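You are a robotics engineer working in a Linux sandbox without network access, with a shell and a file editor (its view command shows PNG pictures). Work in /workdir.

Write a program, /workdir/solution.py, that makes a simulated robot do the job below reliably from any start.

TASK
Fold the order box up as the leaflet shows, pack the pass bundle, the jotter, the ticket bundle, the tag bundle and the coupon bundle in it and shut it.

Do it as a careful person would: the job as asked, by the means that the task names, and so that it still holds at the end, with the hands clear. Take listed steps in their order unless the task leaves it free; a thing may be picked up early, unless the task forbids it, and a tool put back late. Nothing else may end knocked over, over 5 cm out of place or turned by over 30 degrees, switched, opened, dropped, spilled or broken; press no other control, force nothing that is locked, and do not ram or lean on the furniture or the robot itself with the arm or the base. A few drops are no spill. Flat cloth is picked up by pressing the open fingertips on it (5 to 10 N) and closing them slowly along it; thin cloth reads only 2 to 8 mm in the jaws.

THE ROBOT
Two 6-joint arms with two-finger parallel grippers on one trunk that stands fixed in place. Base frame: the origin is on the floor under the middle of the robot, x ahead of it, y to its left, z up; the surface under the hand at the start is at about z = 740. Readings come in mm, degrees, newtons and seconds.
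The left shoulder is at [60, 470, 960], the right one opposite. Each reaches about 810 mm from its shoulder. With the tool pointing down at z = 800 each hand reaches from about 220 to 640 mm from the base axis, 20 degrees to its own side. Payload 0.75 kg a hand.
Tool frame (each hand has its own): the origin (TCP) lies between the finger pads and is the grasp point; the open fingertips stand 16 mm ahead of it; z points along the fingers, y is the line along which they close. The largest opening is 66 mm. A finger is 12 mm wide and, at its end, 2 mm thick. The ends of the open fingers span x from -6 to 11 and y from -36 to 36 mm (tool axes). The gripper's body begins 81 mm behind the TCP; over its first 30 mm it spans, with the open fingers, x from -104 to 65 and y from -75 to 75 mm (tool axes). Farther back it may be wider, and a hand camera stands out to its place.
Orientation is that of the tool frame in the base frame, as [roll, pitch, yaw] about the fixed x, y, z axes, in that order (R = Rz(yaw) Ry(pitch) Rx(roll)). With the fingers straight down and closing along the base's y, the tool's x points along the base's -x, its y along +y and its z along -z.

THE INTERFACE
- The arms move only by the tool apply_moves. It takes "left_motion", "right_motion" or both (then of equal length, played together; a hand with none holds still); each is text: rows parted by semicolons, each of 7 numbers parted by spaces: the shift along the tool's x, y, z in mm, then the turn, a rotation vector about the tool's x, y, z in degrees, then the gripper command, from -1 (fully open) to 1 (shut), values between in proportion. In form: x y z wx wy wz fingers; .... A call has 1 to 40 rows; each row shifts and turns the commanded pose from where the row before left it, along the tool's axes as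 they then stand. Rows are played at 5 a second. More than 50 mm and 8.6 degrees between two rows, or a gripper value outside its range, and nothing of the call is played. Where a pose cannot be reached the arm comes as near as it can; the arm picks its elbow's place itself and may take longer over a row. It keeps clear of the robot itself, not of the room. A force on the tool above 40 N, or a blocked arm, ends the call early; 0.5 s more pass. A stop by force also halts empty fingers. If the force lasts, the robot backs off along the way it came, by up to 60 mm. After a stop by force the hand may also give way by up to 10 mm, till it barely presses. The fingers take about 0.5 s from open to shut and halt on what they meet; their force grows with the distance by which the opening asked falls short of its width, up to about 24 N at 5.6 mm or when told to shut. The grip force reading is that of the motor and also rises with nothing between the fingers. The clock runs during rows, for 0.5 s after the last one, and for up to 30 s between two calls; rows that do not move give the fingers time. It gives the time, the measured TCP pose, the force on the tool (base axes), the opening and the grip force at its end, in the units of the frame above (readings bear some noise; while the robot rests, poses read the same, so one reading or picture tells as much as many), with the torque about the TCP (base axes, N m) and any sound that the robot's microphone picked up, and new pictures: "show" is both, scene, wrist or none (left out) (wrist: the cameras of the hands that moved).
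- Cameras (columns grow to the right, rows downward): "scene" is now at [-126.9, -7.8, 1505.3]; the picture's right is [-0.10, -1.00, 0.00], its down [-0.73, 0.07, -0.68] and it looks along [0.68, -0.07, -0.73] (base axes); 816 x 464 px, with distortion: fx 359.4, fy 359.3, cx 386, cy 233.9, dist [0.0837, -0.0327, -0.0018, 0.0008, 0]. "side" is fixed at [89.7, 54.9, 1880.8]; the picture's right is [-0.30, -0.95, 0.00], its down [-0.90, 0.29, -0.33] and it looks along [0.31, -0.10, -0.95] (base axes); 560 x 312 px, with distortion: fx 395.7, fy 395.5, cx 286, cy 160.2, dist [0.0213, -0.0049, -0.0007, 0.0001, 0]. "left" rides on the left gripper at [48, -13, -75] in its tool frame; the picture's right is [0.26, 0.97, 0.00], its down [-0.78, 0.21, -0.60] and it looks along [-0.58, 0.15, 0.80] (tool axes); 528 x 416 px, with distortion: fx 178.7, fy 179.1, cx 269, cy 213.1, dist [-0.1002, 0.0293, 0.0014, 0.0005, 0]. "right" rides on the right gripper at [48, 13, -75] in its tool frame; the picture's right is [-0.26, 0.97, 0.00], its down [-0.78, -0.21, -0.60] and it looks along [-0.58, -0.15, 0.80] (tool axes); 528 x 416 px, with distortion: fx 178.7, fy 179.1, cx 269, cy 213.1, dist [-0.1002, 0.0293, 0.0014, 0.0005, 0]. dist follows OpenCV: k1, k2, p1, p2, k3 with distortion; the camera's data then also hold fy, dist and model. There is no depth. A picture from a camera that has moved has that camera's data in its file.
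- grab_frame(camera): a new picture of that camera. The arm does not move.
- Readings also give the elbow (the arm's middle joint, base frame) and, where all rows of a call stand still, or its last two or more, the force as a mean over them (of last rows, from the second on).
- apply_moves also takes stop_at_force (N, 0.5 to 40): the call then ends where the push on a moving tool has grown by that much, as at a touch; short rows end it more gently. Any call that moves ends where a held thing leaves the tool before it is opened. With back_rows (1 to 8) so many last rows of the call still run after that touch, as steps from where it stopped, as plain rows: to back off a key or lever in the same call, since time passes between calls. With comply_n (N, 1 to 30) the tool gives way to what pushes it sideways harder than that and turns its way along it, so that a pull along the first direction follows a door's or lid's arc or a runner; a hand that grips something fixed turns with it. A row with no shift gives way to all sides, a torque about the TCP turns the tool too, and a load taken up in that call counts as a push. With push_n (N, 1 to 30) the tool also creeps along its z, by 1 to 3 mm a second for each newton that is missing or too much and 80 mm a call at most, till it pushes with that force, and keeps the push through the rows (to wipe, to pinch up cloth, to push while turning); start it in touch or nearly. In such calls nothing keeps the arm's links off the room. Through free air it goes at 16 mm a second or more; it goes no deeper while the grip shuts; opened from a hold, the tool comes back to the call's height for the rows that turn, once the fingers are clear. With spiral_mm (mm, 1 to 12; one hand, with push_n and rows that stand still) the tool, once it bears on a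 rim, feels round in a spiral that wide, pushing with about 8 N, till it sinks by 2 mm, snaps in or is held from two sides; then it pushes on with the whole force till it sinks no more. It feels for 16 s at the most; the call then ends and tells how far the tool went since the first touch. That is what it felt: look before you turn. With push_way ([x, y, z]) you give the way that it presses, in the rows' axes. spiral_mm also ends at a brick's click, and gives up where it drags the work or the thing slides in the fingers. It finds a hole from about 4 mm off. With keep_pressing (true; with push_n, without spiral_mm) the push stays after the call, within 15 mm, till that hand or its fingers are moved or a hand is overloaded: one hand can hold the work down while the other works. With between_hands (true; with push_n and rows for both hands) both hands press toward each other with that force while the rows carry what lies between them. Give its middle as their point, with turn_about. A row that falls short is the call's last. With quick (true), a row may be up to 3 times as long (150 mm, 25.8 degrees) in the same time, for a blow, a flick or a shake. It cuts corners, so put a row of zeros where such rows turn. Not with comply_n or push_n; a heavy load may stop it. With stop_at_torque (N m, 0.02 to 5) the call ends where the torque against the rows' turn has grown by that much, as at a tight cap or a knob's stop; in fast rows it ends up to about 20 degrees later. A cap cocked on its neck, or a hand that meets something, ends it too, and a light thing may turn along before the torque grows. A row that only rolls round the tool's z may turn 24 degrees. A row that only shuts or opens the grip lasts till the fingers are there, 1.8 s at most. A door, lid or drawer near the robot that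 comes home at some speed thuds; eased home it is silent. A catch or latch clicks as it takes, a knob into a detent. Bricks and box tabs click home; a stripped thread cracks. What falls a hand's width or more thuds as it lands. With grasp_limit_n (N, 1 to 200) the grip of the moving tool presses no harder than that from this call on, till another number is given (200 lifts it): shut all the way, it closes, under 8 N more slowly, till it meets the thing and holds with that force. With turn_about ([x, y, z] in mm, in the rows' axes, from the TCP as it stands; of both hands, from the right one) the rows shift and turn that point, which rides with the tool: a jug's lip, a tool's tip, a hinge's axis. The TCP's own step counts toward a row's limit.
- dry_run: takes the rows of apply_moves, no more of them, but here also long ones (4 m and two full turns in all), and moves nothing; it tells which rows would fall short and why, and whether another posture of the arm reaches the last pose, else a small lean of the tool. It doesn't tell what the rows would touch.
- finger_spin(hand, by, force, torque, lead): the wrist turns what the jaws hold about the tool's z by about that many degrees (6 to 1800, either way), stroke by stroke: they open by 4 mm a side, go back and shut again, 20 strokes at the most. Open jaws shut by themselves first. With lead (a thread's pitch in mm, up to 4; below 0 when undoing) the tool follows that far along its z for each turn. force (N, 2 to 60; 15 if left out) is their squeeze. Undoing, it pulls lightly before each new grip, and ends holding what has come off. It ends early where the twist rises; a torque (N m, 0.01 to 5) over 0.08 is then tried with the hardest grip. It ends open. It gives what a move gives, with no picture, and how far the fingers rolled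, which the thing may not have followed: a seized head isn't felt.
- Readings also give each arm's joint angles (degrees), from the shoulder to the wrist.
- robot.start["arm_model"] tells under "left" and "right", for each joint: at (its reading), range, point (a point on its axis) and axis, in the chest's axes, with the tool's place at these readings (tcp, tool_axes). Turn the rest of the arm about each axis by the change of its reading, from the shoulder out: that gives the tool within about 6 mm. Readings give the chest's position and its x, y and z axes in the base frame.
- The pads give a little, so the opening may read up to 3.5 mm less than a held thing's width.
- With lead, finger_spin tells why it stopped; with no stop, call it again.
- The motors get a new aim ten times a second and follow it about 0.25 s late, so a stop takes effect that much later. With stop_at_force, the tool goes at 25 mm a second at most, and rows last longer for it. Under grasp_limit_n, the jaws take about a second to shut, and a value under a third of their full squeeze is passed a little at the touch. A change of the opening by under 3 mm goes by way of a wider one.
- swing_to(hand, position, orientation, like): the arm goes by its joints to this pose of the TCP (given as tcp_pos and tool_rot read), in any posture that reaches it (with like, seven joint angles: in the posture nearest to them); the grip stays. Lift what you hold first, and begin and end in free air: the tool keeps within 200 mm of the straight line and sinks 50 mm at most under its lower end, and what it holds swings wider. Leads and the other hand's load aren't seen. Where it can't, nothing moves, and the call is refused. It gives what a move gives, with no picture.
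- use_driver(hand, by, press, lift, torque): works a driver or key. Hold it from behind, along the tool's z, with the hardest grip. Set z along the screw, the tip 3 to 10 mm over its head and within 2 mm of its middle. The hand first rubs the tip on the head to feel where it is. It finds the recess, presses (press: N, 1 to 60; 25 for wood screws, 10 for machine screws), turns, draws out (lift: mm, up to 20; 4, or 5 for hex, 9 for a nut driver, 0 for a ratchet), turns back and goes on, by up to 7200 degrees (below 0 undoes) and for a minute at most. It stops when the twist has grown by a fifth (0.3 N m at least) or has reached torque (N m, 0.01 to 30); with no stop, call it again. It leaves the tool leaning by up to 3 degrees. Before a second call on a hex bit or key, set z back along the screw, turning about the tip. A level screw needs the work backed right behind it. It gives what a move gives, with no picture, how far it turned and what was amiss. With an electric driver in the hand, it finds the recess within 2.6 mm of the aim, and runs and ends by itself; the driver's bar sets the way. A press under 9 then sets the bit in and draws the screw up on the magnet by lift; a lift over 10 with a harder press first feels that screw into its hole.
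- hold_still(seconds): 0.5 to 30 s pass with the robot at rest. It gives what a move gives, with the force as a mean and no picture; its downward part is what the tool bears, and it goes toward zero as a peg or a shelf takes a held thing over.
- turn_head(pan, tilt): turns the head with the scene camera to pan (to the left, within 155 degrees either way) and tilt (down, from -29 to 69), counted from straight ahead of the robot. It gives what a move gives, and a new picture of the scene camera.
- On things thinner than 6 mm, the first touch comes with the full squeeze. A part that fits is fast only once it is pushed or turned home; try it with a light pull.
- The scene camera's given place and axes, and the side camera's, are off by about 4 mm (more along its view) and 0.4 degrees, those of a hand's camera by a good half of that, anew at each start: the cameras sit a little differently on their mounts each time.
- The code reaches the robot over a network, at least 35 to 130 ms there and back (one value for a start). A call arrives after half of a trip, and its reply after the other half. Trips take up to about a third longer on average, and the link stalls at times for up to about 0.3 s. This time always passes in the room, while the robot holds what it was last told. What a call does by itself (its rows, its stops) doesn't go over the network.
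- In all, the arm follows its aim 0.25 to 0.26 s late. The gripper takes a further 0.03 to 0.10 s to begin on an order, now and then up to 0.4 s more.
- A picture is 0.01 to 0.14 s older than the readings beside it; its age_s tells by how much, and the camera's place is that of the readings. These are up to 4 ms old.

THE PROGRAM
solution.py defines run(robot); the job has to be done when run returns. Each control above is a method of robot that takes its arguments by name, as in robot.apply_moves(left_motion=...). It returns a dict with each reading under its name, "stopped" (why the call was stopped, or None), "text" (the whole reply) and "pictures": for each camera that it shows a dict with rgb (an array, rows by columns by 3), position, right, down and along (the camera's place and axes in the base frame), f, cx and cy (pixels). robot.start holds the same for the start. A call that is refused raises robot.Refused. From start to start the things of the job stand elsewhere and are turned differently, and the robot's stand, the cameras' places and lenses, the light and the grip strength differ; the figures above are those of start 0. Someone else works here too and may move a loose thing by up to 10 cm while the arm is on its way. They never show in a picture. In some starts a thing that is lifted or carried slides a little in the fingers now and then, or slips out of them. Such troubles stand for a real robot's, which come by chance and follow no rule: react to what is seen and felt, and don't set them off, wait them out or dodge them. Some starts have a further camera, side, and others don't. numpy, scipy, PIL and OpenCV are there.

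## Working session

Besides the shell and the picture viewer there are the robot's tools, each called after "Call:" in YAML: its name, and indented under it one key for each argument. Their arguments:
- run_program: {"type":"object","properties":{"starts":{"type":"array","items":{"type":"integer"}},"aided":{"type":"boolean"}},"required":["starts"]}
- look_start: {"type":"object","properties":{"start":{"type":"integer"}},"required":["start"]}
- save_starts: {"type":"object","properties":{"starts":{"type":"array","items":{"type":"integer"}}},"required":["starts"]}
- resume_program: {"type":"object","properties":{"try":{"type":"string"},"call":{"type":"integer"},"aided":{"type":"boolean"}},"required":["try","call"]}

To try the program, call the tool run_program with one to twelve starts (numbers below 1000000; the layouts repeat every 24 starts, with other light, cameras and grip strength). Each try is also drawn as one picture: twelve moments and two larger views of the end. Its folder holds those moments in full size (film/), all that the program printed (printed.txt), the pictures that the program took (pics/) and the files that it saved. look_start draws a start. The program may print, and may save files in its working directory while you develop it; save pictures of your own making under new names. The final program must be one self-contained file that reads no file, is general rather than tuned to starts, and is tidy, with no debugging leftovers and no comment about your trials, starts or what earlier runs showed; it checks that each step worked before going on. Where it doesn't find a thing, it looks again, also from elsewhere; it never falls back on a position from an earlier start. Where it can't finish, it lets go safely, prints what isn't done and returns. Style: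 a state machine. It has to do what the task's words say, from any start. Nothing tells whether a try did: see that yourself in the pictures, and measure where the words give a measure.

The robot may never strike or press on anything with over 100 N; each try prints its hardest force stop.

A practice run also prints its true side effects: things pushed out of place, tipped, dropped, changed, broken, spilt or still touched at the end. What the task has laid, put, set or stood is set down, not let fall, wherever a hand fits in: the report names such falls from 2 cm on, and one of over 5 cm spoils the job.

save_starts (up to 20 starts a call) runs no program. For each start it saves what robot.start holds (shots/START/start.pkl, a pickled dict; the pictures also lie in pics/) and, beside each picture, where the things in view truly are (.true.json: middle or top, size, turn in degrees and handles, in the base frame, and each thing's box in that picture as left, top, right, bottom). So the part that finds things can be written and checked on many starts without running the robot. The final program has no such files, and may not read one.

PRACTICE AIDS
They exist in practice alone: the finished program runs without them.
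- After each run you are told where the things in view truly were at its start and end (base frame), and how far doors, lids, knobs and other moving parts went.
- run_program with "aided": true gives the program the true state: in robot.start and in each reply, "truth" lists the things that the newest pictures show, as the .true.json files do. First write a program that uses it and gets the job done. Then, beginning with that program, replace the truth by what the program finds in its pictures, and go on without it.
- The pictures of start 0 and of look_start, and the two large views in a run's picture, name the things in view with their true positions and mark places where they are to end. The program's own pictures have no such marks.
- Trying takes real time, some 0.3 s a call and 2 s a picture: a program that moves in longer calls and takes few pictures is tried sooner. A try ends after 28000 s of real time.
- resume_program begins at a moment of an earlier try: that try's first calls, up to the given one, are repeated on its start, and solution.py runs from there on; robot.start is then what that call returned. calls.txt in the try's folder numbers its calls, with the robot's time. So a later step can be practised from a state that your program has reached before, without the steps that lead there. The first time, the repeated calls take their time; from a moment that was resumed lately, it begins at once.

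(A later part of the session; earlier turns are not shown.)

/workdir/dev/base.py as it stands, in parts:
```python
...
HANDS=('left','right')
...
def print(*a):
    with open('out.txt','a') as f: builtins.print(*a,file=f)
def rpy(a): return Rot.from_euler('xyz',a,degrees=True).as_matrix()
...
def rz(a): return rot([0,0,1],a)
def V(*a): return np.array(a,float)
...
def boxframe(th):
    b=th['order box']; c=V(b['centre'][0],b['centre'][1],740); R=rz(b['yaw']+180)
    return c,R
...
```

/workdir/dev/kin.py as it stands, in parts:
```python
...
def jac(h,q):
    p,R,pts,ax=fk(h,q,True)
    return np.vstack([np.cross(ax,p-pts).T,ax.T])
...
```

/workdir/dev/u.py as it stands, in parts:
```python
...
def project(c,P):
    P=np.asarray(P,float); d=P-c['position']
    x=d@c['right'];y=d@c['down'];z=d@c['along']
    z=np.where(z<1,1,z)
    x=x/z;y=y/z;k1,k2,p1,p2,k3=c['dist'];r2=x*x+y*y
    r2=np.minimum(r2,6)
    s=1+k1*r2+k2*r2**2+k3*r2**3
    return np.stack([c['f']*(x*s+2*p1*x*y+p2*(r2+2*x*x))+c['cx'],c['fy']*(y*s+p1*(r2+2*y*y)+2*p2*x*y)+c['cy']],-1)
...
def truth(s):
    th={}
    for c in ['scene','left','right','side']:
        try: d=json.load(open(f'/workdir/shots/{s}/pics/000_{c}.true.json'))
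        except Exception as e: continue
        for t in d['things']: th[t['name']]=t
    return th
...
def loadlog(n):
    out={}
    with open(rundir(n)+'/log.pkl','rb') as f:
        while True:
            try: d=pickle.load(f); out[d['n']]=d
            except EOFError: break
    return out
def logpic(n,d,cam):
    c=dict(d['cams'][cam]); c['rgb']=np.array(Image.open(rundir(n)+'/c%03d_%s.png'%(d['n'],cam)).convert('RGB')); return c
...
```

```bash
cd /workdir/dev; cat > fit2.py <<'E'
from u import *
from scipy.optimize import least_squares
from scipy.ndimage import map_coordinates
import sys
np.set_printoptions(precision=2)
HALF=[(0,199.5),(36,199.5),(38,202.5),(70,202.5),(72,199.5),(90,199.5),(92.5,149.2),None,(99,147),(138,147),(146,130),(146,89),None,(147.5,88),(147.5,-88),None,(146,-89),(146,-124),(135,-146),(99,-146),None,(121,-172),(133,-196),(133,-290),(93,-308),None,(89,-316),(75,-357),(0,-357)]
SLOT=[(35,82.5),(35,88),(72,88),(72,82.5),(35,82.5)]
def segs():
    out=[]
    for L in (HALF,SLOT[::-1]):
        for a,b in zip(L,L[1:]):
            if a and b: out.append((V(*a),V(*b)))
    return out
SEG=segs()
def samples(off=None):
    P=[];N=[];I=[];Tt=[]
    for i,(a,b) in enumerate(SEG):
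        l=np.linalg.norm(b-a)
        if l<7: continue
        t=(b-a)/l; n=V(-t[1],t[0])
        for s in np.linspace(2.5,l-2.5,int(l/4)):
            for m in (1,-1):
                p=a+t*s
                P.append(V(p[0]*m,p[1],0)); N.append(V(n[0]*m,n[1],0)); I.append(i); Tt.append(s/l)
    return np.array(P),np.array(N),np.array(I),np.array(Tt)
P0,N0,I0,T0=samples()
def card(rgb):
    f=cv2.GaussianBlur(rgb.astype(np.float32),(0,0),0.7); s=f.sum(2)
    return (f[...,0]-f[...,2])/(s+30),s/3
def moved(c,x):
    R=Rot.from_rotvec(np.radians(x[3:6])).as_matrix(); d=dict(c)
    d['position']=c['position']+x[:3]
    for k in('right','down','along'): d[k]=R@c[k]
    return d
def fit(c,o,B,x=None,viz=None):
    k,lum=card(c['rgb']); H,Wd=k.shape
    dark=cv2.dilate((lum<np.percentile(lum,90)*0.38).astype(np.uint8),np.ones((1,1),np.uint8))
    dark=cv2.dilate(cv2.morphologyEx(dark,cv2.MORPH_OPEN,np.ones((7,7),np.uint8)),np.ones((7,7),np.uint8))
    P=o+P0@B.T; N=N0@B.T
    P[:,2]=743
    x=np.zeros(6) if x is None else x
    for rng in (28,20,12,7,4,3,3):
        d=moved(c,x); uv=project(d,P); un=project(d,P+N)-uv
        tg=project(d,P+np.cross(N,[0,0,1]))-uv; n=np.c_[-tg[:,1],tg[:,0]]; n/=np.linalg.norm(n,axis=1)[:,None]+1e-9; n*=np.sign((n*un).sum(1))[:,None]
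        sc=(n*un).sum(1)
        vis=(uv[:,0]>5)&(uv[:,0]<Wd-5)&(uv[:,1]>5)&(uv[:,1]<H-5)&((P-d['position'])@d['along']>0.45*np.linalg.norm(P-d['position'],axis=1))&(sc>0.12)
        if rng>7: vis&=I0<len(SEG)-4
        ts=np.arange(-rng,rng+.01,0.5); Q=uv[:,None]+ts[None,:,None]*n[:,None]
        f=lambda im,dt:map_coordinates(im,[Q[...,1]+dt*n[:,None,1],Q[...,0]+dt*n[:,None,0]],order=1,mode='nearest')
        gr=(f(k,-1)-f(k,1))*(1-f(dark.astype(np.float32),0))
        j=gr.argmax(1); ar=np.arange(len(j)); gm=gr[ar,j]
        w=np.clip(gr-gm[:,None]*0.6,0,None)*(np.abs(ts[None]-ts[j][:,None])<=2); t=(w*ts).sum(1)/(w.sum(1)+1e-9)
        m=vis&(gm>0.025)&(j>0)&(j<len(ts)-1)
        if m.sum()<25: return None
        tgt=uv+t[:,None]*n
        def res(x):
            return np.r_[((project(moved(c,x),P[m])-tgt[m])*n[m]).sum(1),x[:3]/12,x[3:]/4]
        r=least_squares(res,x,loss='cauchy',f_scale=max(rng/6,0.5),max_nfev=15); x=r.x
    e=res(x)[:-6]; inl=np.abs(e)<1
    cov=np.linalg.inv(r.jac.T@r.jac)
    if viz is not None:
        im=c['rgb'].copy()
        for p in project(moved(c,x),P[vis]): cv2.circle(im,tuple(int(v+.5) for v in p),0,(255,0,0))
        for p in project(c,P[vis]): cv2.circle(im,tuple(int(v+.5) for v in p),0,(0,0,255))
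        viz.append(im)
    return dict(x=x,n=inl.sum(),frac=inl.mean(),rms=np.sqrt(np.mean(e[inl]**2)),cov=cov,idx=np.where(m)[0],e=-e/sc[m],sc=sc[m],ne=(N[m]*(d['position']-P[m])).sum(1)/(d['position'][2]-743))
if __name__=='__main__':
    out={};viz=[]
    for s in (2,23,7):
        run='/workdir/runs/013_start%d'%s; L=loadlog(run); th=truth(s); o,B=boxframe(th)
        # sharper yaw from the parts' places
        if 'order box lid' in th:
            v=np.array(th['order box front wall']['centre'])-th['order box lid']['centre']; B=rz(np.degrees(np.arctan2(-v[0],v[1])))
        for k,d in L.items():
            for h in HANDS:
                if h in d['cams']:
                    c=logpic(run,d,h); f=fit(c,o,B,viz=viz)
                    if f: f['d']=d; out[s,h,k]=f
    pickle.dump(out,open('fit2.pkl','wb'))
    Image.fromarray(np.vstack([np.hstack(viz[i*54:i*54+45:15]) for i in range(3)])).save('../pics/a.png')
    for (s,h,k),f in out.items():
        if s!=2: continue
        d=f['d']; p=np.array(d[h+'_tcp_pos']);R=rpy(d[h+'_tool_rot']); x=f['x']; c=d['cams'][h]
        dR=Rot.from_rotvec(np.radians(x[3:6])).as_matrix(); dp=c['position']+x[:3]+dR@(p-c['position'])-p
        if k%2==0: print(s,h[0],k,f['n'],'%.2f %.2f'%(f['frac'],f['rms']),'dp',dp.round(1),'drot tool',(R.T@x[3:]).round(1),'sd',np.sqrt(np.diag(f['cov'])).round(1)[[0,2,4]])
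E
python3 fit2.py | head -60
```

```text
2 l 2 265 0.92 0.35 dp [ 3.5 -0.   5.2] drot tool [-1.9  0.2 -0.7] sd [0.6 1.  0.2]
2 l 6 126 0.99 0.35 dp [3.8 3.9 3.6] drot tool [-1.7 -0.8 -1.1] sd [4.2 4.2 0.5]
2 l 10 193 0.94 0.32 dp [-8.1  0.4  5.9] drot tool [ 1.1 -0.9 -0.9] sd [1.4 1.7 0.4]
2 l 14 297 0.88 0.34 dp [-1.1  2.2  6.5] drot tool [-1.5  1.  -1.1] sd [2.  0.5 0.3]
2 l 18 276 0.85 0.37 dp [-0.7  0.1  6.9] drot tool [ 1.6 -0.9 -1.1] sd [1.1 0.6 0.2]
2 l 22 108 0.74 0.30 dp [ 3.8 -5.8  7.9] drot tool [-1.2  1.5 -1.1] sd [1.7 0.5 0.3]
2 l 26 176 0.89 0.33 dp [-1.  -2.8  7. ] drot tool [ 2.1  0.9 -0.6] sd [1.7 1.  0.4]
2 l 30 203 0.87 0.34 dp [3.  3.2 6.6] drot tool [-0.4 -1.4 -1.4] sd [0.8 0.6 0.2]
2 l 34 135 0.97 0.28 dp [-0.6 -3.3  3.7] drot tool [ 1.6  0.7 -0.6] sd [2.4 0.8 0.5]
2 l 38 243 0.95 0.38 dp [1.5 5.1 5. ] drot tool [ 0.5 -1.4 -1.4] sd [0.6 0.8 0.2]
2 l 42 248 0.99 0.36 dp [-2.7  0.4  5.6] drot tool [-0.9 -1.8 -0.8] sd [1.  1.3 0.2]
2 l 46 105 0.87 0.33 dp [-0.4 -3.5  8.9] drot tool [ 0.7  3.3 -1.6] sd [2.2 2.9 0.5]
2 l 50 283 0.90 0.36 dp [-2.2 -0.3  5.9] drot tool [ 1.  -1.7 -0.7] sd [0.7 0.9 0.2]
2 l 54 117 0.92 0.33 dp [-9.1 -1.3  6.3] drot tool [ 0.7 -1.7 -0.8] sd [2.2 0.8 0.4]
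2 l 58 238 0.88 0.30 dp [-0.7  1.5  4.7] drot tool [-1.4 -1.5 -1.3] sd [1.3 1.9 0.3]
2 l 62 118 0.83 0.26 dp [-2.4 -2.3  2.7] drot tool [ 1.9  1.1 -0.1] sd [2.  0.5 0.4]
2 l 66 288 0.85 0.37 dp [-1.9 -1.2  6.1] drot tool [ 1.2 -1.7 -0.8] sd [0.6 0.9 0.2]
2 l 70 264 0.89 0.29 dp [1.6 2.7 6.1] drot tool [ 0.4 -1.7 -0.8] sd [1.  0.8 0.2]
2 l 74 132 0.89 0.31 dp [ 3.1 -1.4  7.9] drot tool [-1.6 -0.9 -0.4] sd [2.1 0.7 0.4]
2 l 78 250 0.93 0.38 dp [0.5 6.5 4.2] drot tool [-1.4 -1.6 -1.2] sd [1.4 0.7 0.2]
2 l 82 215 0.83 0.26 dp [ 0.7 10.2  2. ] drot tool [-1.7  0.8 -1.3] sd [1.1 0.7 0.2]
2 l 86 182 0.91 0.33 dp [4.8 0.9 9. ] drot tool [-0.8  1.1 -1.3] sd [1.1 0.5 0.3]
2 l 94 115 0.92 0.28 dp [-12.4  -3.    6.9] drot tool [ 1.3 -0.  -1. ] sd [3.2 1.9 0.7]
2 l 98 103 0.93 0.28 dp [-8.  -2.8  7.6] drot tool [ 2.3 -1.  -0.3] sd [4.7 1.5 1.3]
2 l 102 85 0.87 0.25 dp [-7.4 -1.2 10.6] drot tool [ 3.   0.8 -0.2] sd [4.9 0.6 1.3]
2 l 106 63 0.93 0.20 dp [-2.1  3.3 14.6] drot tool [ 0.1  1.1 -1.6] sd [6.1 6.2 2.3]
2 l 110 147 0.83 0.26 dp [-6.3  1.9  3.8] drot tool [ 2.3  1.  -0.9] sd [0.5 1.  0.2]
2 l 114 191 0.99 0.30 dp [-1.7 -3.2  5. ] drot tool [ 0.3  2.2 -0.1] sd [1.8 0.4 0.3]
2 r 128 60 0.83 0.37 dp [ 2.9 -3.5  2.6] drot tool [ 2.  -1.6 -2.2] sd [3.9 0.5 0.9]
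2 r 140 67 0.89 0.27 dp [ 10.2 -13.   -2.3] drot tool [ 3.5 -0.9 -1.5] sd [4.8 0.8 1.2]
2 r 152 174 0.87 0.33 dp [ 6.5 -5.9  3. ] drot tool [ 2.8  1.3 -1.4] sd [1.4 0.5 0.3]
2 r 164 188 0.98 0.26 dp [  5.  -12.3   0.5] drot tool [-1.3  2.5 -1.4] sd [3.4 1.6 0.3]
2 r 172 97 0.85 0.30 dp [ 0.3 -3.7  0.4] drot tool [ 2.5 -0.3 -2.9] sd [1.9 1.1 0.4]
2 r 176 202 0.90 0.33 dp [ 5.  -9.1  4.2] drot tool [-2.6  0.3 -2.3] sd [0.6 1.4 0.2]
2 r 180 140 0.98 0.34 dp [ 7.8 -7.9  0.3] drot tool [ 3.  -0.2 -1.7] sd [1.4 0.9 0.3]
2 r 184 102 0.93 0.27 dp [ 0.7 -5.7  2.7] drot tool [-0.7  2.3 -1.9] sd [2.  0.7 0.3]
2 r 188 176 0.93 0.26 dp [  6.2 -10.4  -2.1] drot tool [-0.1  2.2 -2. ] sd [0.8 4.3 0.7]
2 r 192 165 0.91 0.32 dp [ 3.5 -8.8  2.9] drot tool [-1.8 -1.4 -2.7] sd [1.3 1.2 0.3]
2 r 196 117 0.87 0.35 dp [ 1.1 -6.3  1.5] drot tool [ 1.8  2.  -2. ] sd [3.3 0.7 0.7]
2 r 200 229 0.82 0.35 dp [ 4.7 -1.9  6.1] drot tool [-0.4  2.6 -2.1] sd [0.5 0.7 0.1]
2 r 204 165 0.96 0.35 dp [ 0.6 -3.9  1.6] drot tool [-0.6 -1.9 -1.6] sd [1.3 1.1 0.4]
2 r 208 139 0.99 0.33 dp [-5.6 -5.5  7.5] drot tool [-0.1  0.9 -1.4] sd [1.9 1.5 0.3]
2 r 212 175 1.00 0.27 dp [-2.9 -8.6  2.4] drot tool [-1.2  2.4 -1.8] sd [2.6 1.7 0.4]
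2 r 216 168 0.95 0.42 dp [ 4.3 -4.6  2.2] drot tool [-2.4 -1.4 -1.9] sd [1.  0.7 0.2]
2 r 220 122 0.77 0.38 dp [ 2.9 -7.3  3.6] drot tool [-1.2 -2.4 -2.5] sd [1.6 0.5 0.3]
2 r 224 186 0.98 0.26 dp [ 4.  -8.7  2. ] drot tool [-2.1 -1.4 -2.6] sd [2.4 0.4 0.5]
2 r 228 141 0.91 0.29 dp [-1.4 -5.9  1.7] drot tool [ 0.3  0.5 -2.8] sd [2.8 1.  0.7]
2 r 232 72 0.91 0.33 dp [ -3.4 -12.9  -7.5] drot tool [ 1.2 -1.7 -4.4] sd [2.5 5.2 1.4]
```

View /workdir/pics/a.png

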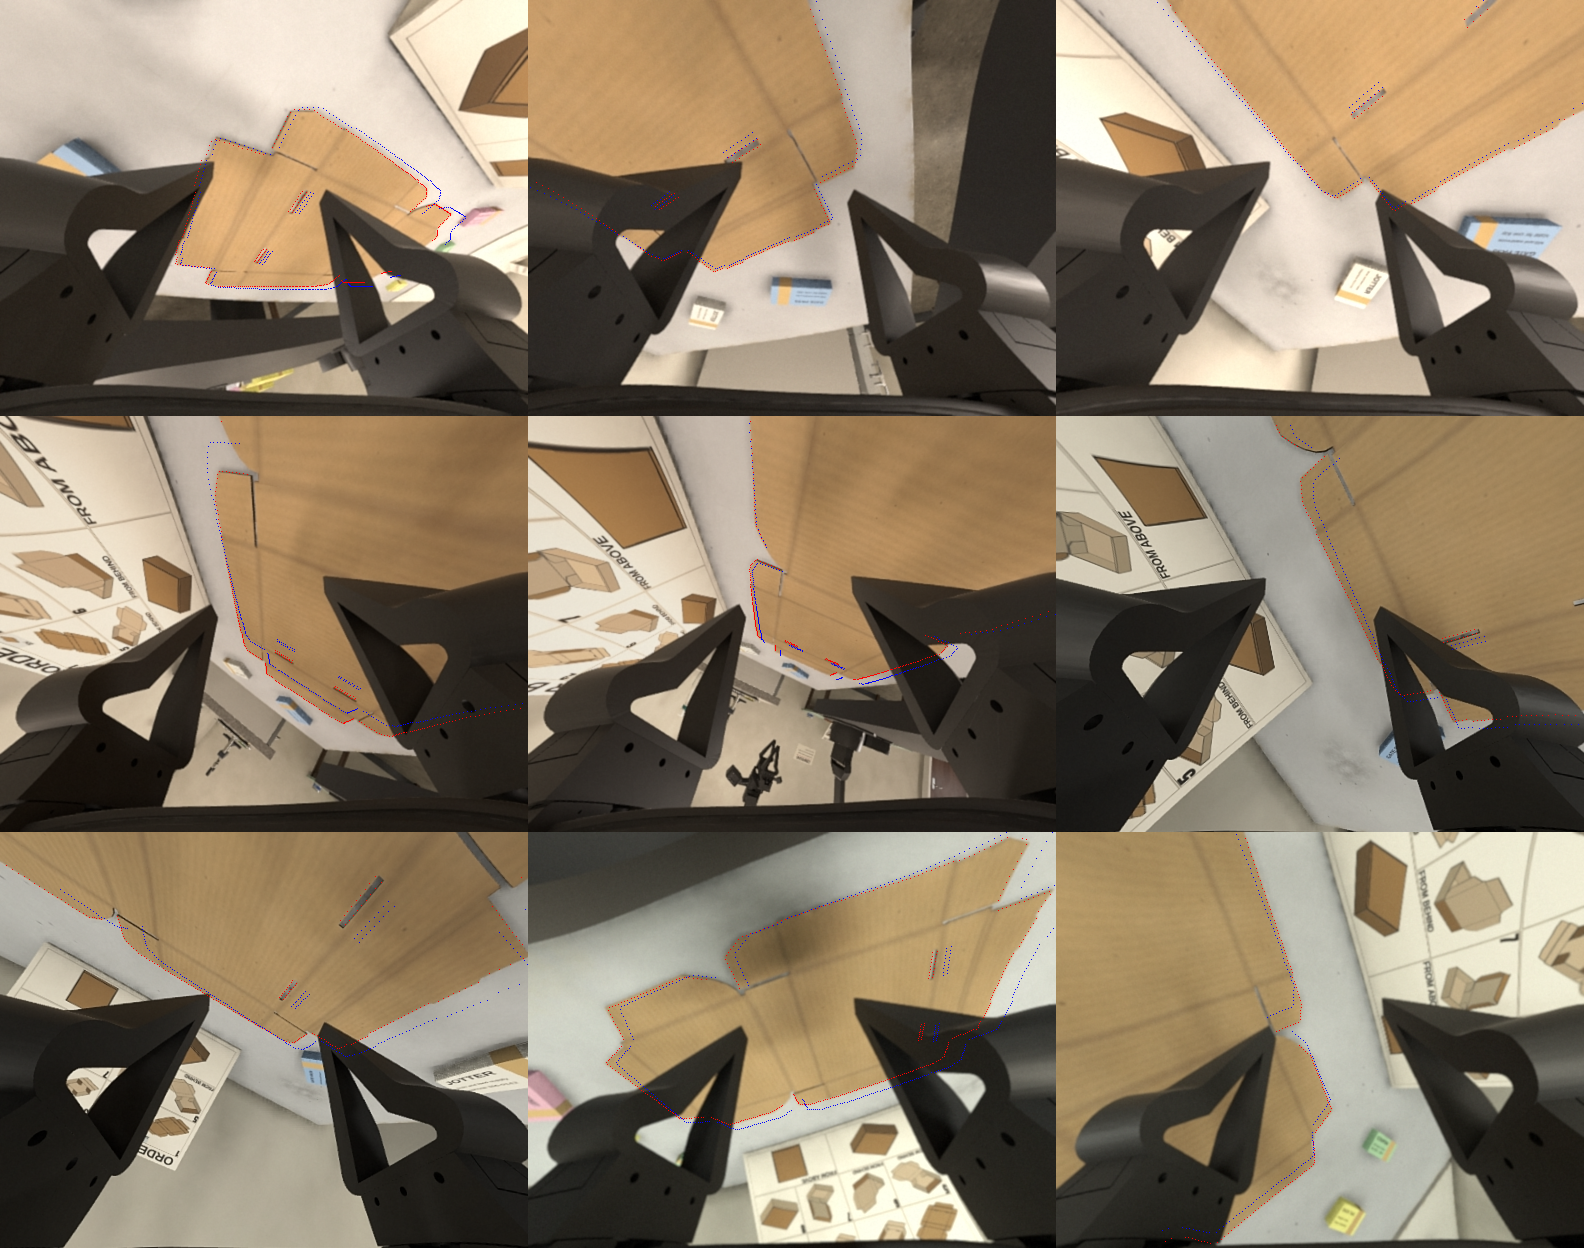

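```bash
cd /workdir; ls; ls dev runs; cat dev/base.py; cat dev/kin.py; cat dev/b.py; cat dev/u.py; cat dev/m.py
```

```text
dev
pics
runs
shots
solution.py
start0
dev:
b.py
base.py
e1.py
e2.py
fit1.py
fit2.pkl
fit2.py
kin.py
m.py
u.py

runs:
002_start1
004_start0
005_start15
006_start15
007_start15
008_start15
009_start15
010_start15
011_start15
012_start2
013_start2
013_start23
013_start7
import numpy as np, pickle, cv2, time
from scipy.spatial.transform import Rotation as Rot
HANDS=('left','right')
import builtins
def print(*a):
    with open('out.txt','a') as f: builtins.print(*a,file=f)
def rpy(a): return Rot.from_euler('xyz',a,degrees=True).as_matrix()
def rot(axis,deg):
    axis=np.array(axis,float); return Rot.from_rotvec(axis/np.linalg.norm(axis)*np.radians(deg)).as_matrix()
def rx(a): return rot([1,0,0],a)
def ry(a): return rot([0,1,0],a)
def rz(a): return rot([0,0,1],a)
def V(*a): return np.array(a,float)
DOWN=np.diag([-1.,1,-1])
np.set_printoptions(precision=1,suppress=True,linewidth=200)
def gcmd(gap): return float(np.clip(1-gap/33,-1,1))
class Rig:
    def __init__(s,robot):
        s.r=robot; s.last=robot.start
        s.cmd={h:[np.array(s.last[h+'_tcp_pos']),rpy(s.last[h+'_tool_rot'])] for h in HANDS}
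        s.g={h:gcmd(s.last[h+'_finger_gap']) for h in HANDS}
        s.n=0
        if RESUME:
            s.n=RESUME['n']; s.g=RESUME['g']; s.cmd={h:[np.array(a) for a in RESUME['cmd'][h]] for h in HANDS}
    def log(s,r):
        s.n+=1
        d={k:v for k,v in r.items() if k!='pictures'}; d['cmd']={h:tuple(s.cmd[h]) for h in HANDS}; d['n']=s.n; d['g']=dict(s.g); d['cams']={}
        for c,p in (r.get('pictures') or {}).items():
            cv2.imwrite('c%03d_%s.png'%(s.n,c),p['rgb'][...,::-1]); d['cams'][c]={k:v for k,v in p.items() if k!='rgb'}
        with open('log.pkl','ab') as f: pickle.dump(d,f)
    def meas(s,h): return np.array(s.last[h+'_tcp_pos']),rpy(s.last[h+'_tool_rot'])
    def play(s,paths,**kw):
        "paths: hand -> list of (p,R,g) one per row"
        n=max(len(v) for v in paths.values())
        for h,path in paths.items():
            m=min(margin(h,p,R) for p,R,g in path)
            if m<1: print('!!! margin',h,m)
        for k in range(0,n,40):
            args={}
            for h,path in paths.items():
                rows=[]; p0,R0=s.cmd[h]
                for i in range(k,min(n,k+40)):
                    p,R,g=path[min(i,len(path)-1)]
                    rows.append(' '.join('%.3f'%v for v in [*(R0.T@(p-p0)),*np.degrees(Rot.from_matrix(R0.T@R).as_rotvec()),g]))
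                    p0,R0=p,R
                s.cmd[h]=[p0,R0]; s.g[h]=g
                args[h+'_motion']=';'.join(rows)
            kk=dict(kw)
            if k+40<n: kk.pop('show',None)
            s.last=r=s.r.apply_moves(**args,**kk); s.log(r)
            extra=[l[:150] for l in r['text'].split('\n') if not l.startswith(('t:','left_','right_','chest','head','left joints','right joints'))]
            for h in paths:
                p,R=s.meas(h)
                print(s.n,'t%.1f'%r['t'],h[0],'cmd',s.cmd[h][0],'err',p-s.cmd[h][0],np.degrees(Rot.from_matrix(R@s.cmd[h][1].T).as_rotvec()),'F',r[h+'_wrist_force'],'gap',r[h+'_finger_gap'],r['stopped'] or '',extra or '')
            if r.get('pictures') and 'truth' in r: s.ptruth(things(r))
            if r['stopped']:
                for h in paths: s.cmd[h]=list(s.meas(h))
                break
        return r
    def path(s,h,way,v=30,w=8):
        p0,R0=s.cmd[h]; g0=s.g[h]; out=[]
        for q in way:
            p=np.array(q[0],float);R=q[1];g=q[2] if len(q)>2 else g0
            rv=Rot.from_matrix(R0.T@R).as_rotvec()
            n=int(np.ceil(max(np.linalg.norm(p-p0)/v,np.degrees(np.linalg.norm(rv))/w,1)))
            for i in range(1,n+1): out.append((p0+(p-p0)*i/n,R0@Rot.from_rotvec(rv*i/n).as_matrix(),g0+(g-g0)*i/n))
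            p0,R0,g0=p,R,g
        return out
    def go(s,v=30,w=8,**kw):
        paths={h:s.path(h,kw.pop(h),v,w) for h in HANDS if h in kw}
        return s.play(paths,**kw)
    def truth(s,cams=('scene',)):
        th={}
        for c in cams:
            r=s.r.grab_frame(camera=c); s.log(r)
            t=r['truth']
            for x in (t['things'] if isinstance(t,dict) else t): th[x['name']]=x
        return s.ptruth(th)
    def ptruth(s,th):
        b=th.get('order box')
        print('   TRUTH',s.n,b and (b['centre'],(b['yaw']+360)%360-180,b['tilt']),{n[10:]:x['now'] for n,x in th.items() if 'now' in x and abs(x['now'])>0.5})
        return th
def boxframe(th):
    b=th['order box']; c=V(b['centre'][0],b['centre'][1],740); R=rz(b['yaw']+180)
    return c,R
def things(r):
    t=r['truth']; return {x['name']:x for x in (t['things'] if isinstance(t,dict) else t)}
def tip(p,R,gap=0,side=0,x=3):
    "TCP so that the finger tip (pad side) lies at p"
    return np.array(p,float)-R@V(x,side*gap/2,16)
SHOULDER={'left':V(60,470,960),'right':V(60,-470,960)}
UPPER,FORE,HAND,BEND=305.94,300.0,199.7,np.arctan2(60,300)
def _ry(a): c,s=np.cos(a),np.sin(a); return np.array([[c,0,s],[0,1,0],[-s,0,c]])
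def _rz(a): c,s=np.cos(a),np.sin(a); return np.array([[c,-s,0],[s,c,0],[0,0,1]])
def fk(h,q,full=False):
    R1=_rz(q[0]); o=SHOULDER[h]
    e=o+R1@_ry(q[1]+BEND)@V(0,0,UPPER)
    R3=R1@_ry(q[1]+q[2]); w=e+R3[:,2]*FORE
    R4=R3@_rz(q[3]); R=R4@_ry(q[4])@_rz(q[5]); p=w+R[:,2]*HAND
    if full: return p,R,np.array([o,o,e,w,w,w]),np.array([R1[:,2],R1[:,1],R1[:,1],R3[:,2],R4[:,1],R[:,2]])
    return p,R
def jac(h,q):
    p,R,pts,ax=fk(h,q,True)
    return np.vstack([np.cross(ax,p-pts).T,ax.T])
def reach(h,p,R): return np.linalg.norm(p-R[:,2]*HAND-SHOULDER[h])
def ik(h,p,R):
    d=p-R[:,2]*HAND-SHOULDER[h]; r=np.hypot(d[0],d[1]); L=min(np.linalg.norm(d),UPPER+FORE-0.2)
    q1=np.arctan2(d[1],d[0])
    a=np.arctan2(r,d[2])-np.arccos((UPPER**2+L*L-FORE**2)/(2*UPPER*L))
    b=np.pi-np.arccos((UPPER**2+FORE**2-L*L)/(2*UPPER*FORE))
    q2=a-BEND; q3=b+BEND
    M=(_rz(q1)@_ry(q2+q3)).T@R
    return np.array([q1,q2,q3,np.arctan2(M[1,2],M[0,2]),np.arccos(np.clip(M[2,2],-1,1)),np.arctan2(M[2,1],-M[2,0])])
def joints(r,h):
    q=np.radians(np.delete(r[h+'_joint angles'],2))
    return q*V(-1,1,1,-1,1,-1) if h=='left' else q
def margin(h,p,R):
    q=np.degrees(ik(h,p,R))
    return min((604-reach(h,p,R))/3,70-q[1],q[1]+104,178-q[2],126-q[4],175-abs(q[3]),175-abs(q[5]))
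def _boxpts(x,y,z): return [(a,b,c) for a in x for b in y for c in z]
def grip_parts(gap):
    out=[]
    for s in (1,-1):
        y=gap/2
        out.append(np.array(_boxpts((-2,8),(s*y,s*(y+2)),(16,))+_boxpts((-18,24),(s*y,s*(y+23)),(-50,-62))+_boxpts((-10,22),(s*y,s*(y+23)),(-81,)),float))
    out.append(np.array(_boxpts((-33,33),(-25,25),(-81,-105))+_boxpts((-22,22),(-75,75),(-81,-105)),float))
    out.append(np.array(_boxpts((36,65),(-26,26),(-66,-92)),float))
    out.append(np.array(_boxpts((-105,-62),(-22,22),(-96,-136)),float))
    out.append(np.array(_boxpts((-62,22),(-20,20),(-105,-135)),float))
    out.append(np.array(_boxpts((-25,25),(-28,28),(-135,-220)),float))
    return out
#!/usr/bin/env python3
import sys; sys.path.insert(0,'/workdir/dev')
from u import *
res=None
if len(sys.argv)>2:
    d=loadlog(sys.argv[2])[int(sys.argv[3])]
    res={'n':d['n'],'g':d['g'],'cmd':{h:[np.array(a).tolist() for a in v] for h,v in d['cmd'].items()}}
src='RESUME=%r\n'%(res,)+''.join(open('/workdir/dev/'+f).read() for f in ('base.py','kin.py',sys.argv[1]))
open('/workdir/solution.py','w').write(src)
import json, numpy as np, cv2, pickle
from PIL import Image
def loadpic(base):
    c=json.load(open(base+'.json'))
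    c={k:(np.array(v) if isinstance(v,list) else v) for k,v in c.items()}
    c['rgb']=np.array(Image.open(base+'.png').convert('RGB'))
    return c
def project(c,P):
    P=np.asarray(P,float); d=P-c['position']
    x=d@c['right'];y=d@c['down'];z=d@c['along']
    z=np.where(z<1,1,z)
    x=x/z;y=y/z;k1,k2,p1,p2,k3=c['dist'];r2=x*x+y*y
    r2=np.minimum(r2,6)
    s=1+k1*r2+k2*r2**2+k3*r2**3
    return np.stack([c['f']*(x*s+2*p1*x*y+p2*(r2+2*x*x))+c['cx'],c['fy']*(y*s+p1*(r2+2*y*y)+2*p2*x*y)+c['cy']],-1)
def rect(c,o,ex,ey,xr,yr,res):
    xs=np.arange(xr[0],xr[1],res);ys=np.arange(yr[0],yr[1],res)
    P=np.array(o)+xs[None,:,None]*np.array(ex)+ys[:,None,None]*np.array(ey)
    uv=project(c,P).astype(np.float32)
    return cv2.remap(c['rgb'],uv[...,0],uv[...,1],cv2.INTER_CUBIC)
def truth(s):
    th={}
    for c in ['scene','left','right','side']:
        try: d=json.load(open(f'/workdir/shots/{s}/pics/000_{c}.true.json'))
        except Exception as e: continue
        for t in d['things']: th[t['name']]=t
    return th
import glob
def rundir(n): return sorted(glob.glob(f'/workdir/runs/{int(n):03d}_*'))[0] if str(n).isdigit() else n
def loadlog(n):
    out={}
    with open(rundir(n)+'/log.pkl','rb') as f:
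        while True:
            try: d=pickle.load(f); out[d['n']]=d
            except EOFError: break
    return out
def logpic(n,d,cam):
    c=dict(d['cams'][cam]); c['rgb']=np.array(Image.open(rundir(n)+'/c%03d_%s.png'%(d['n'],cam)).convert('RGB')); return c
RESUME=None
exec(open('/workdir/dev/base.py').read().replace('def print(','def _print(')); exec(open('/workdir/dev/kin.py').read())
#!/usr/bin/env python3
"""m.py RUN name1 name2 ... : montage; scene pics are cropped"""
import sys,glob,os
from PIL import Image, ImageDraw
run=sys.argv[1]
d=sorted(glob.glob(f'/workdir/runs/{int(run):03d}_*'))[0] if run.isdigit() else run
crop=(230,130,610,400); ims=[]; cols=3; S=(528,416)
for n in sys.argv[2:]:
    if n.startswith('crop='): crop=tuple(map(int,n[5:].split(','))); continue
    if n.startswith('cols='): cols=int(n[5:]); continue
    if n.startswith('size='): S=tuple(map(int,n[5:].split(','))); continue
    k=n.rstrip('slrd'); 
    for ch in n[len(k):]:
        cam={'s':'scene','l':'left','r':'right','d':'side'}[ch]
        f=(glob.glob(f'{d}/**/c{int(k):03d}_{cam}.png',recursive=True)+['none'])[0]
        if not os.path.exists(f): print('no',f); continue
        im=Image.open(f).convert('RGB')
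        if cam=='scene': im=im.crop(crop)
        elif cam in('left','right'): im=im.rotate(180)
        im=im.resize(S,Image.LANCZOS).point(lambda v:int(255*(v/255)**0.8))
        ImageDraw.Draw(im).text((3,3),f'{k} {cam}',fill=(255,0,0)); ims.append(im)
W=Image.new('RGB',(S[0]*min(cols,len(ims)),S[1]*((len(ims)+cols-1)//cols)))
for i,im in enumerate(ims): W.paste(im,(i%cols*S[0],i//cols*S[1]))
W.save('/workdir/pics/m.png')
```

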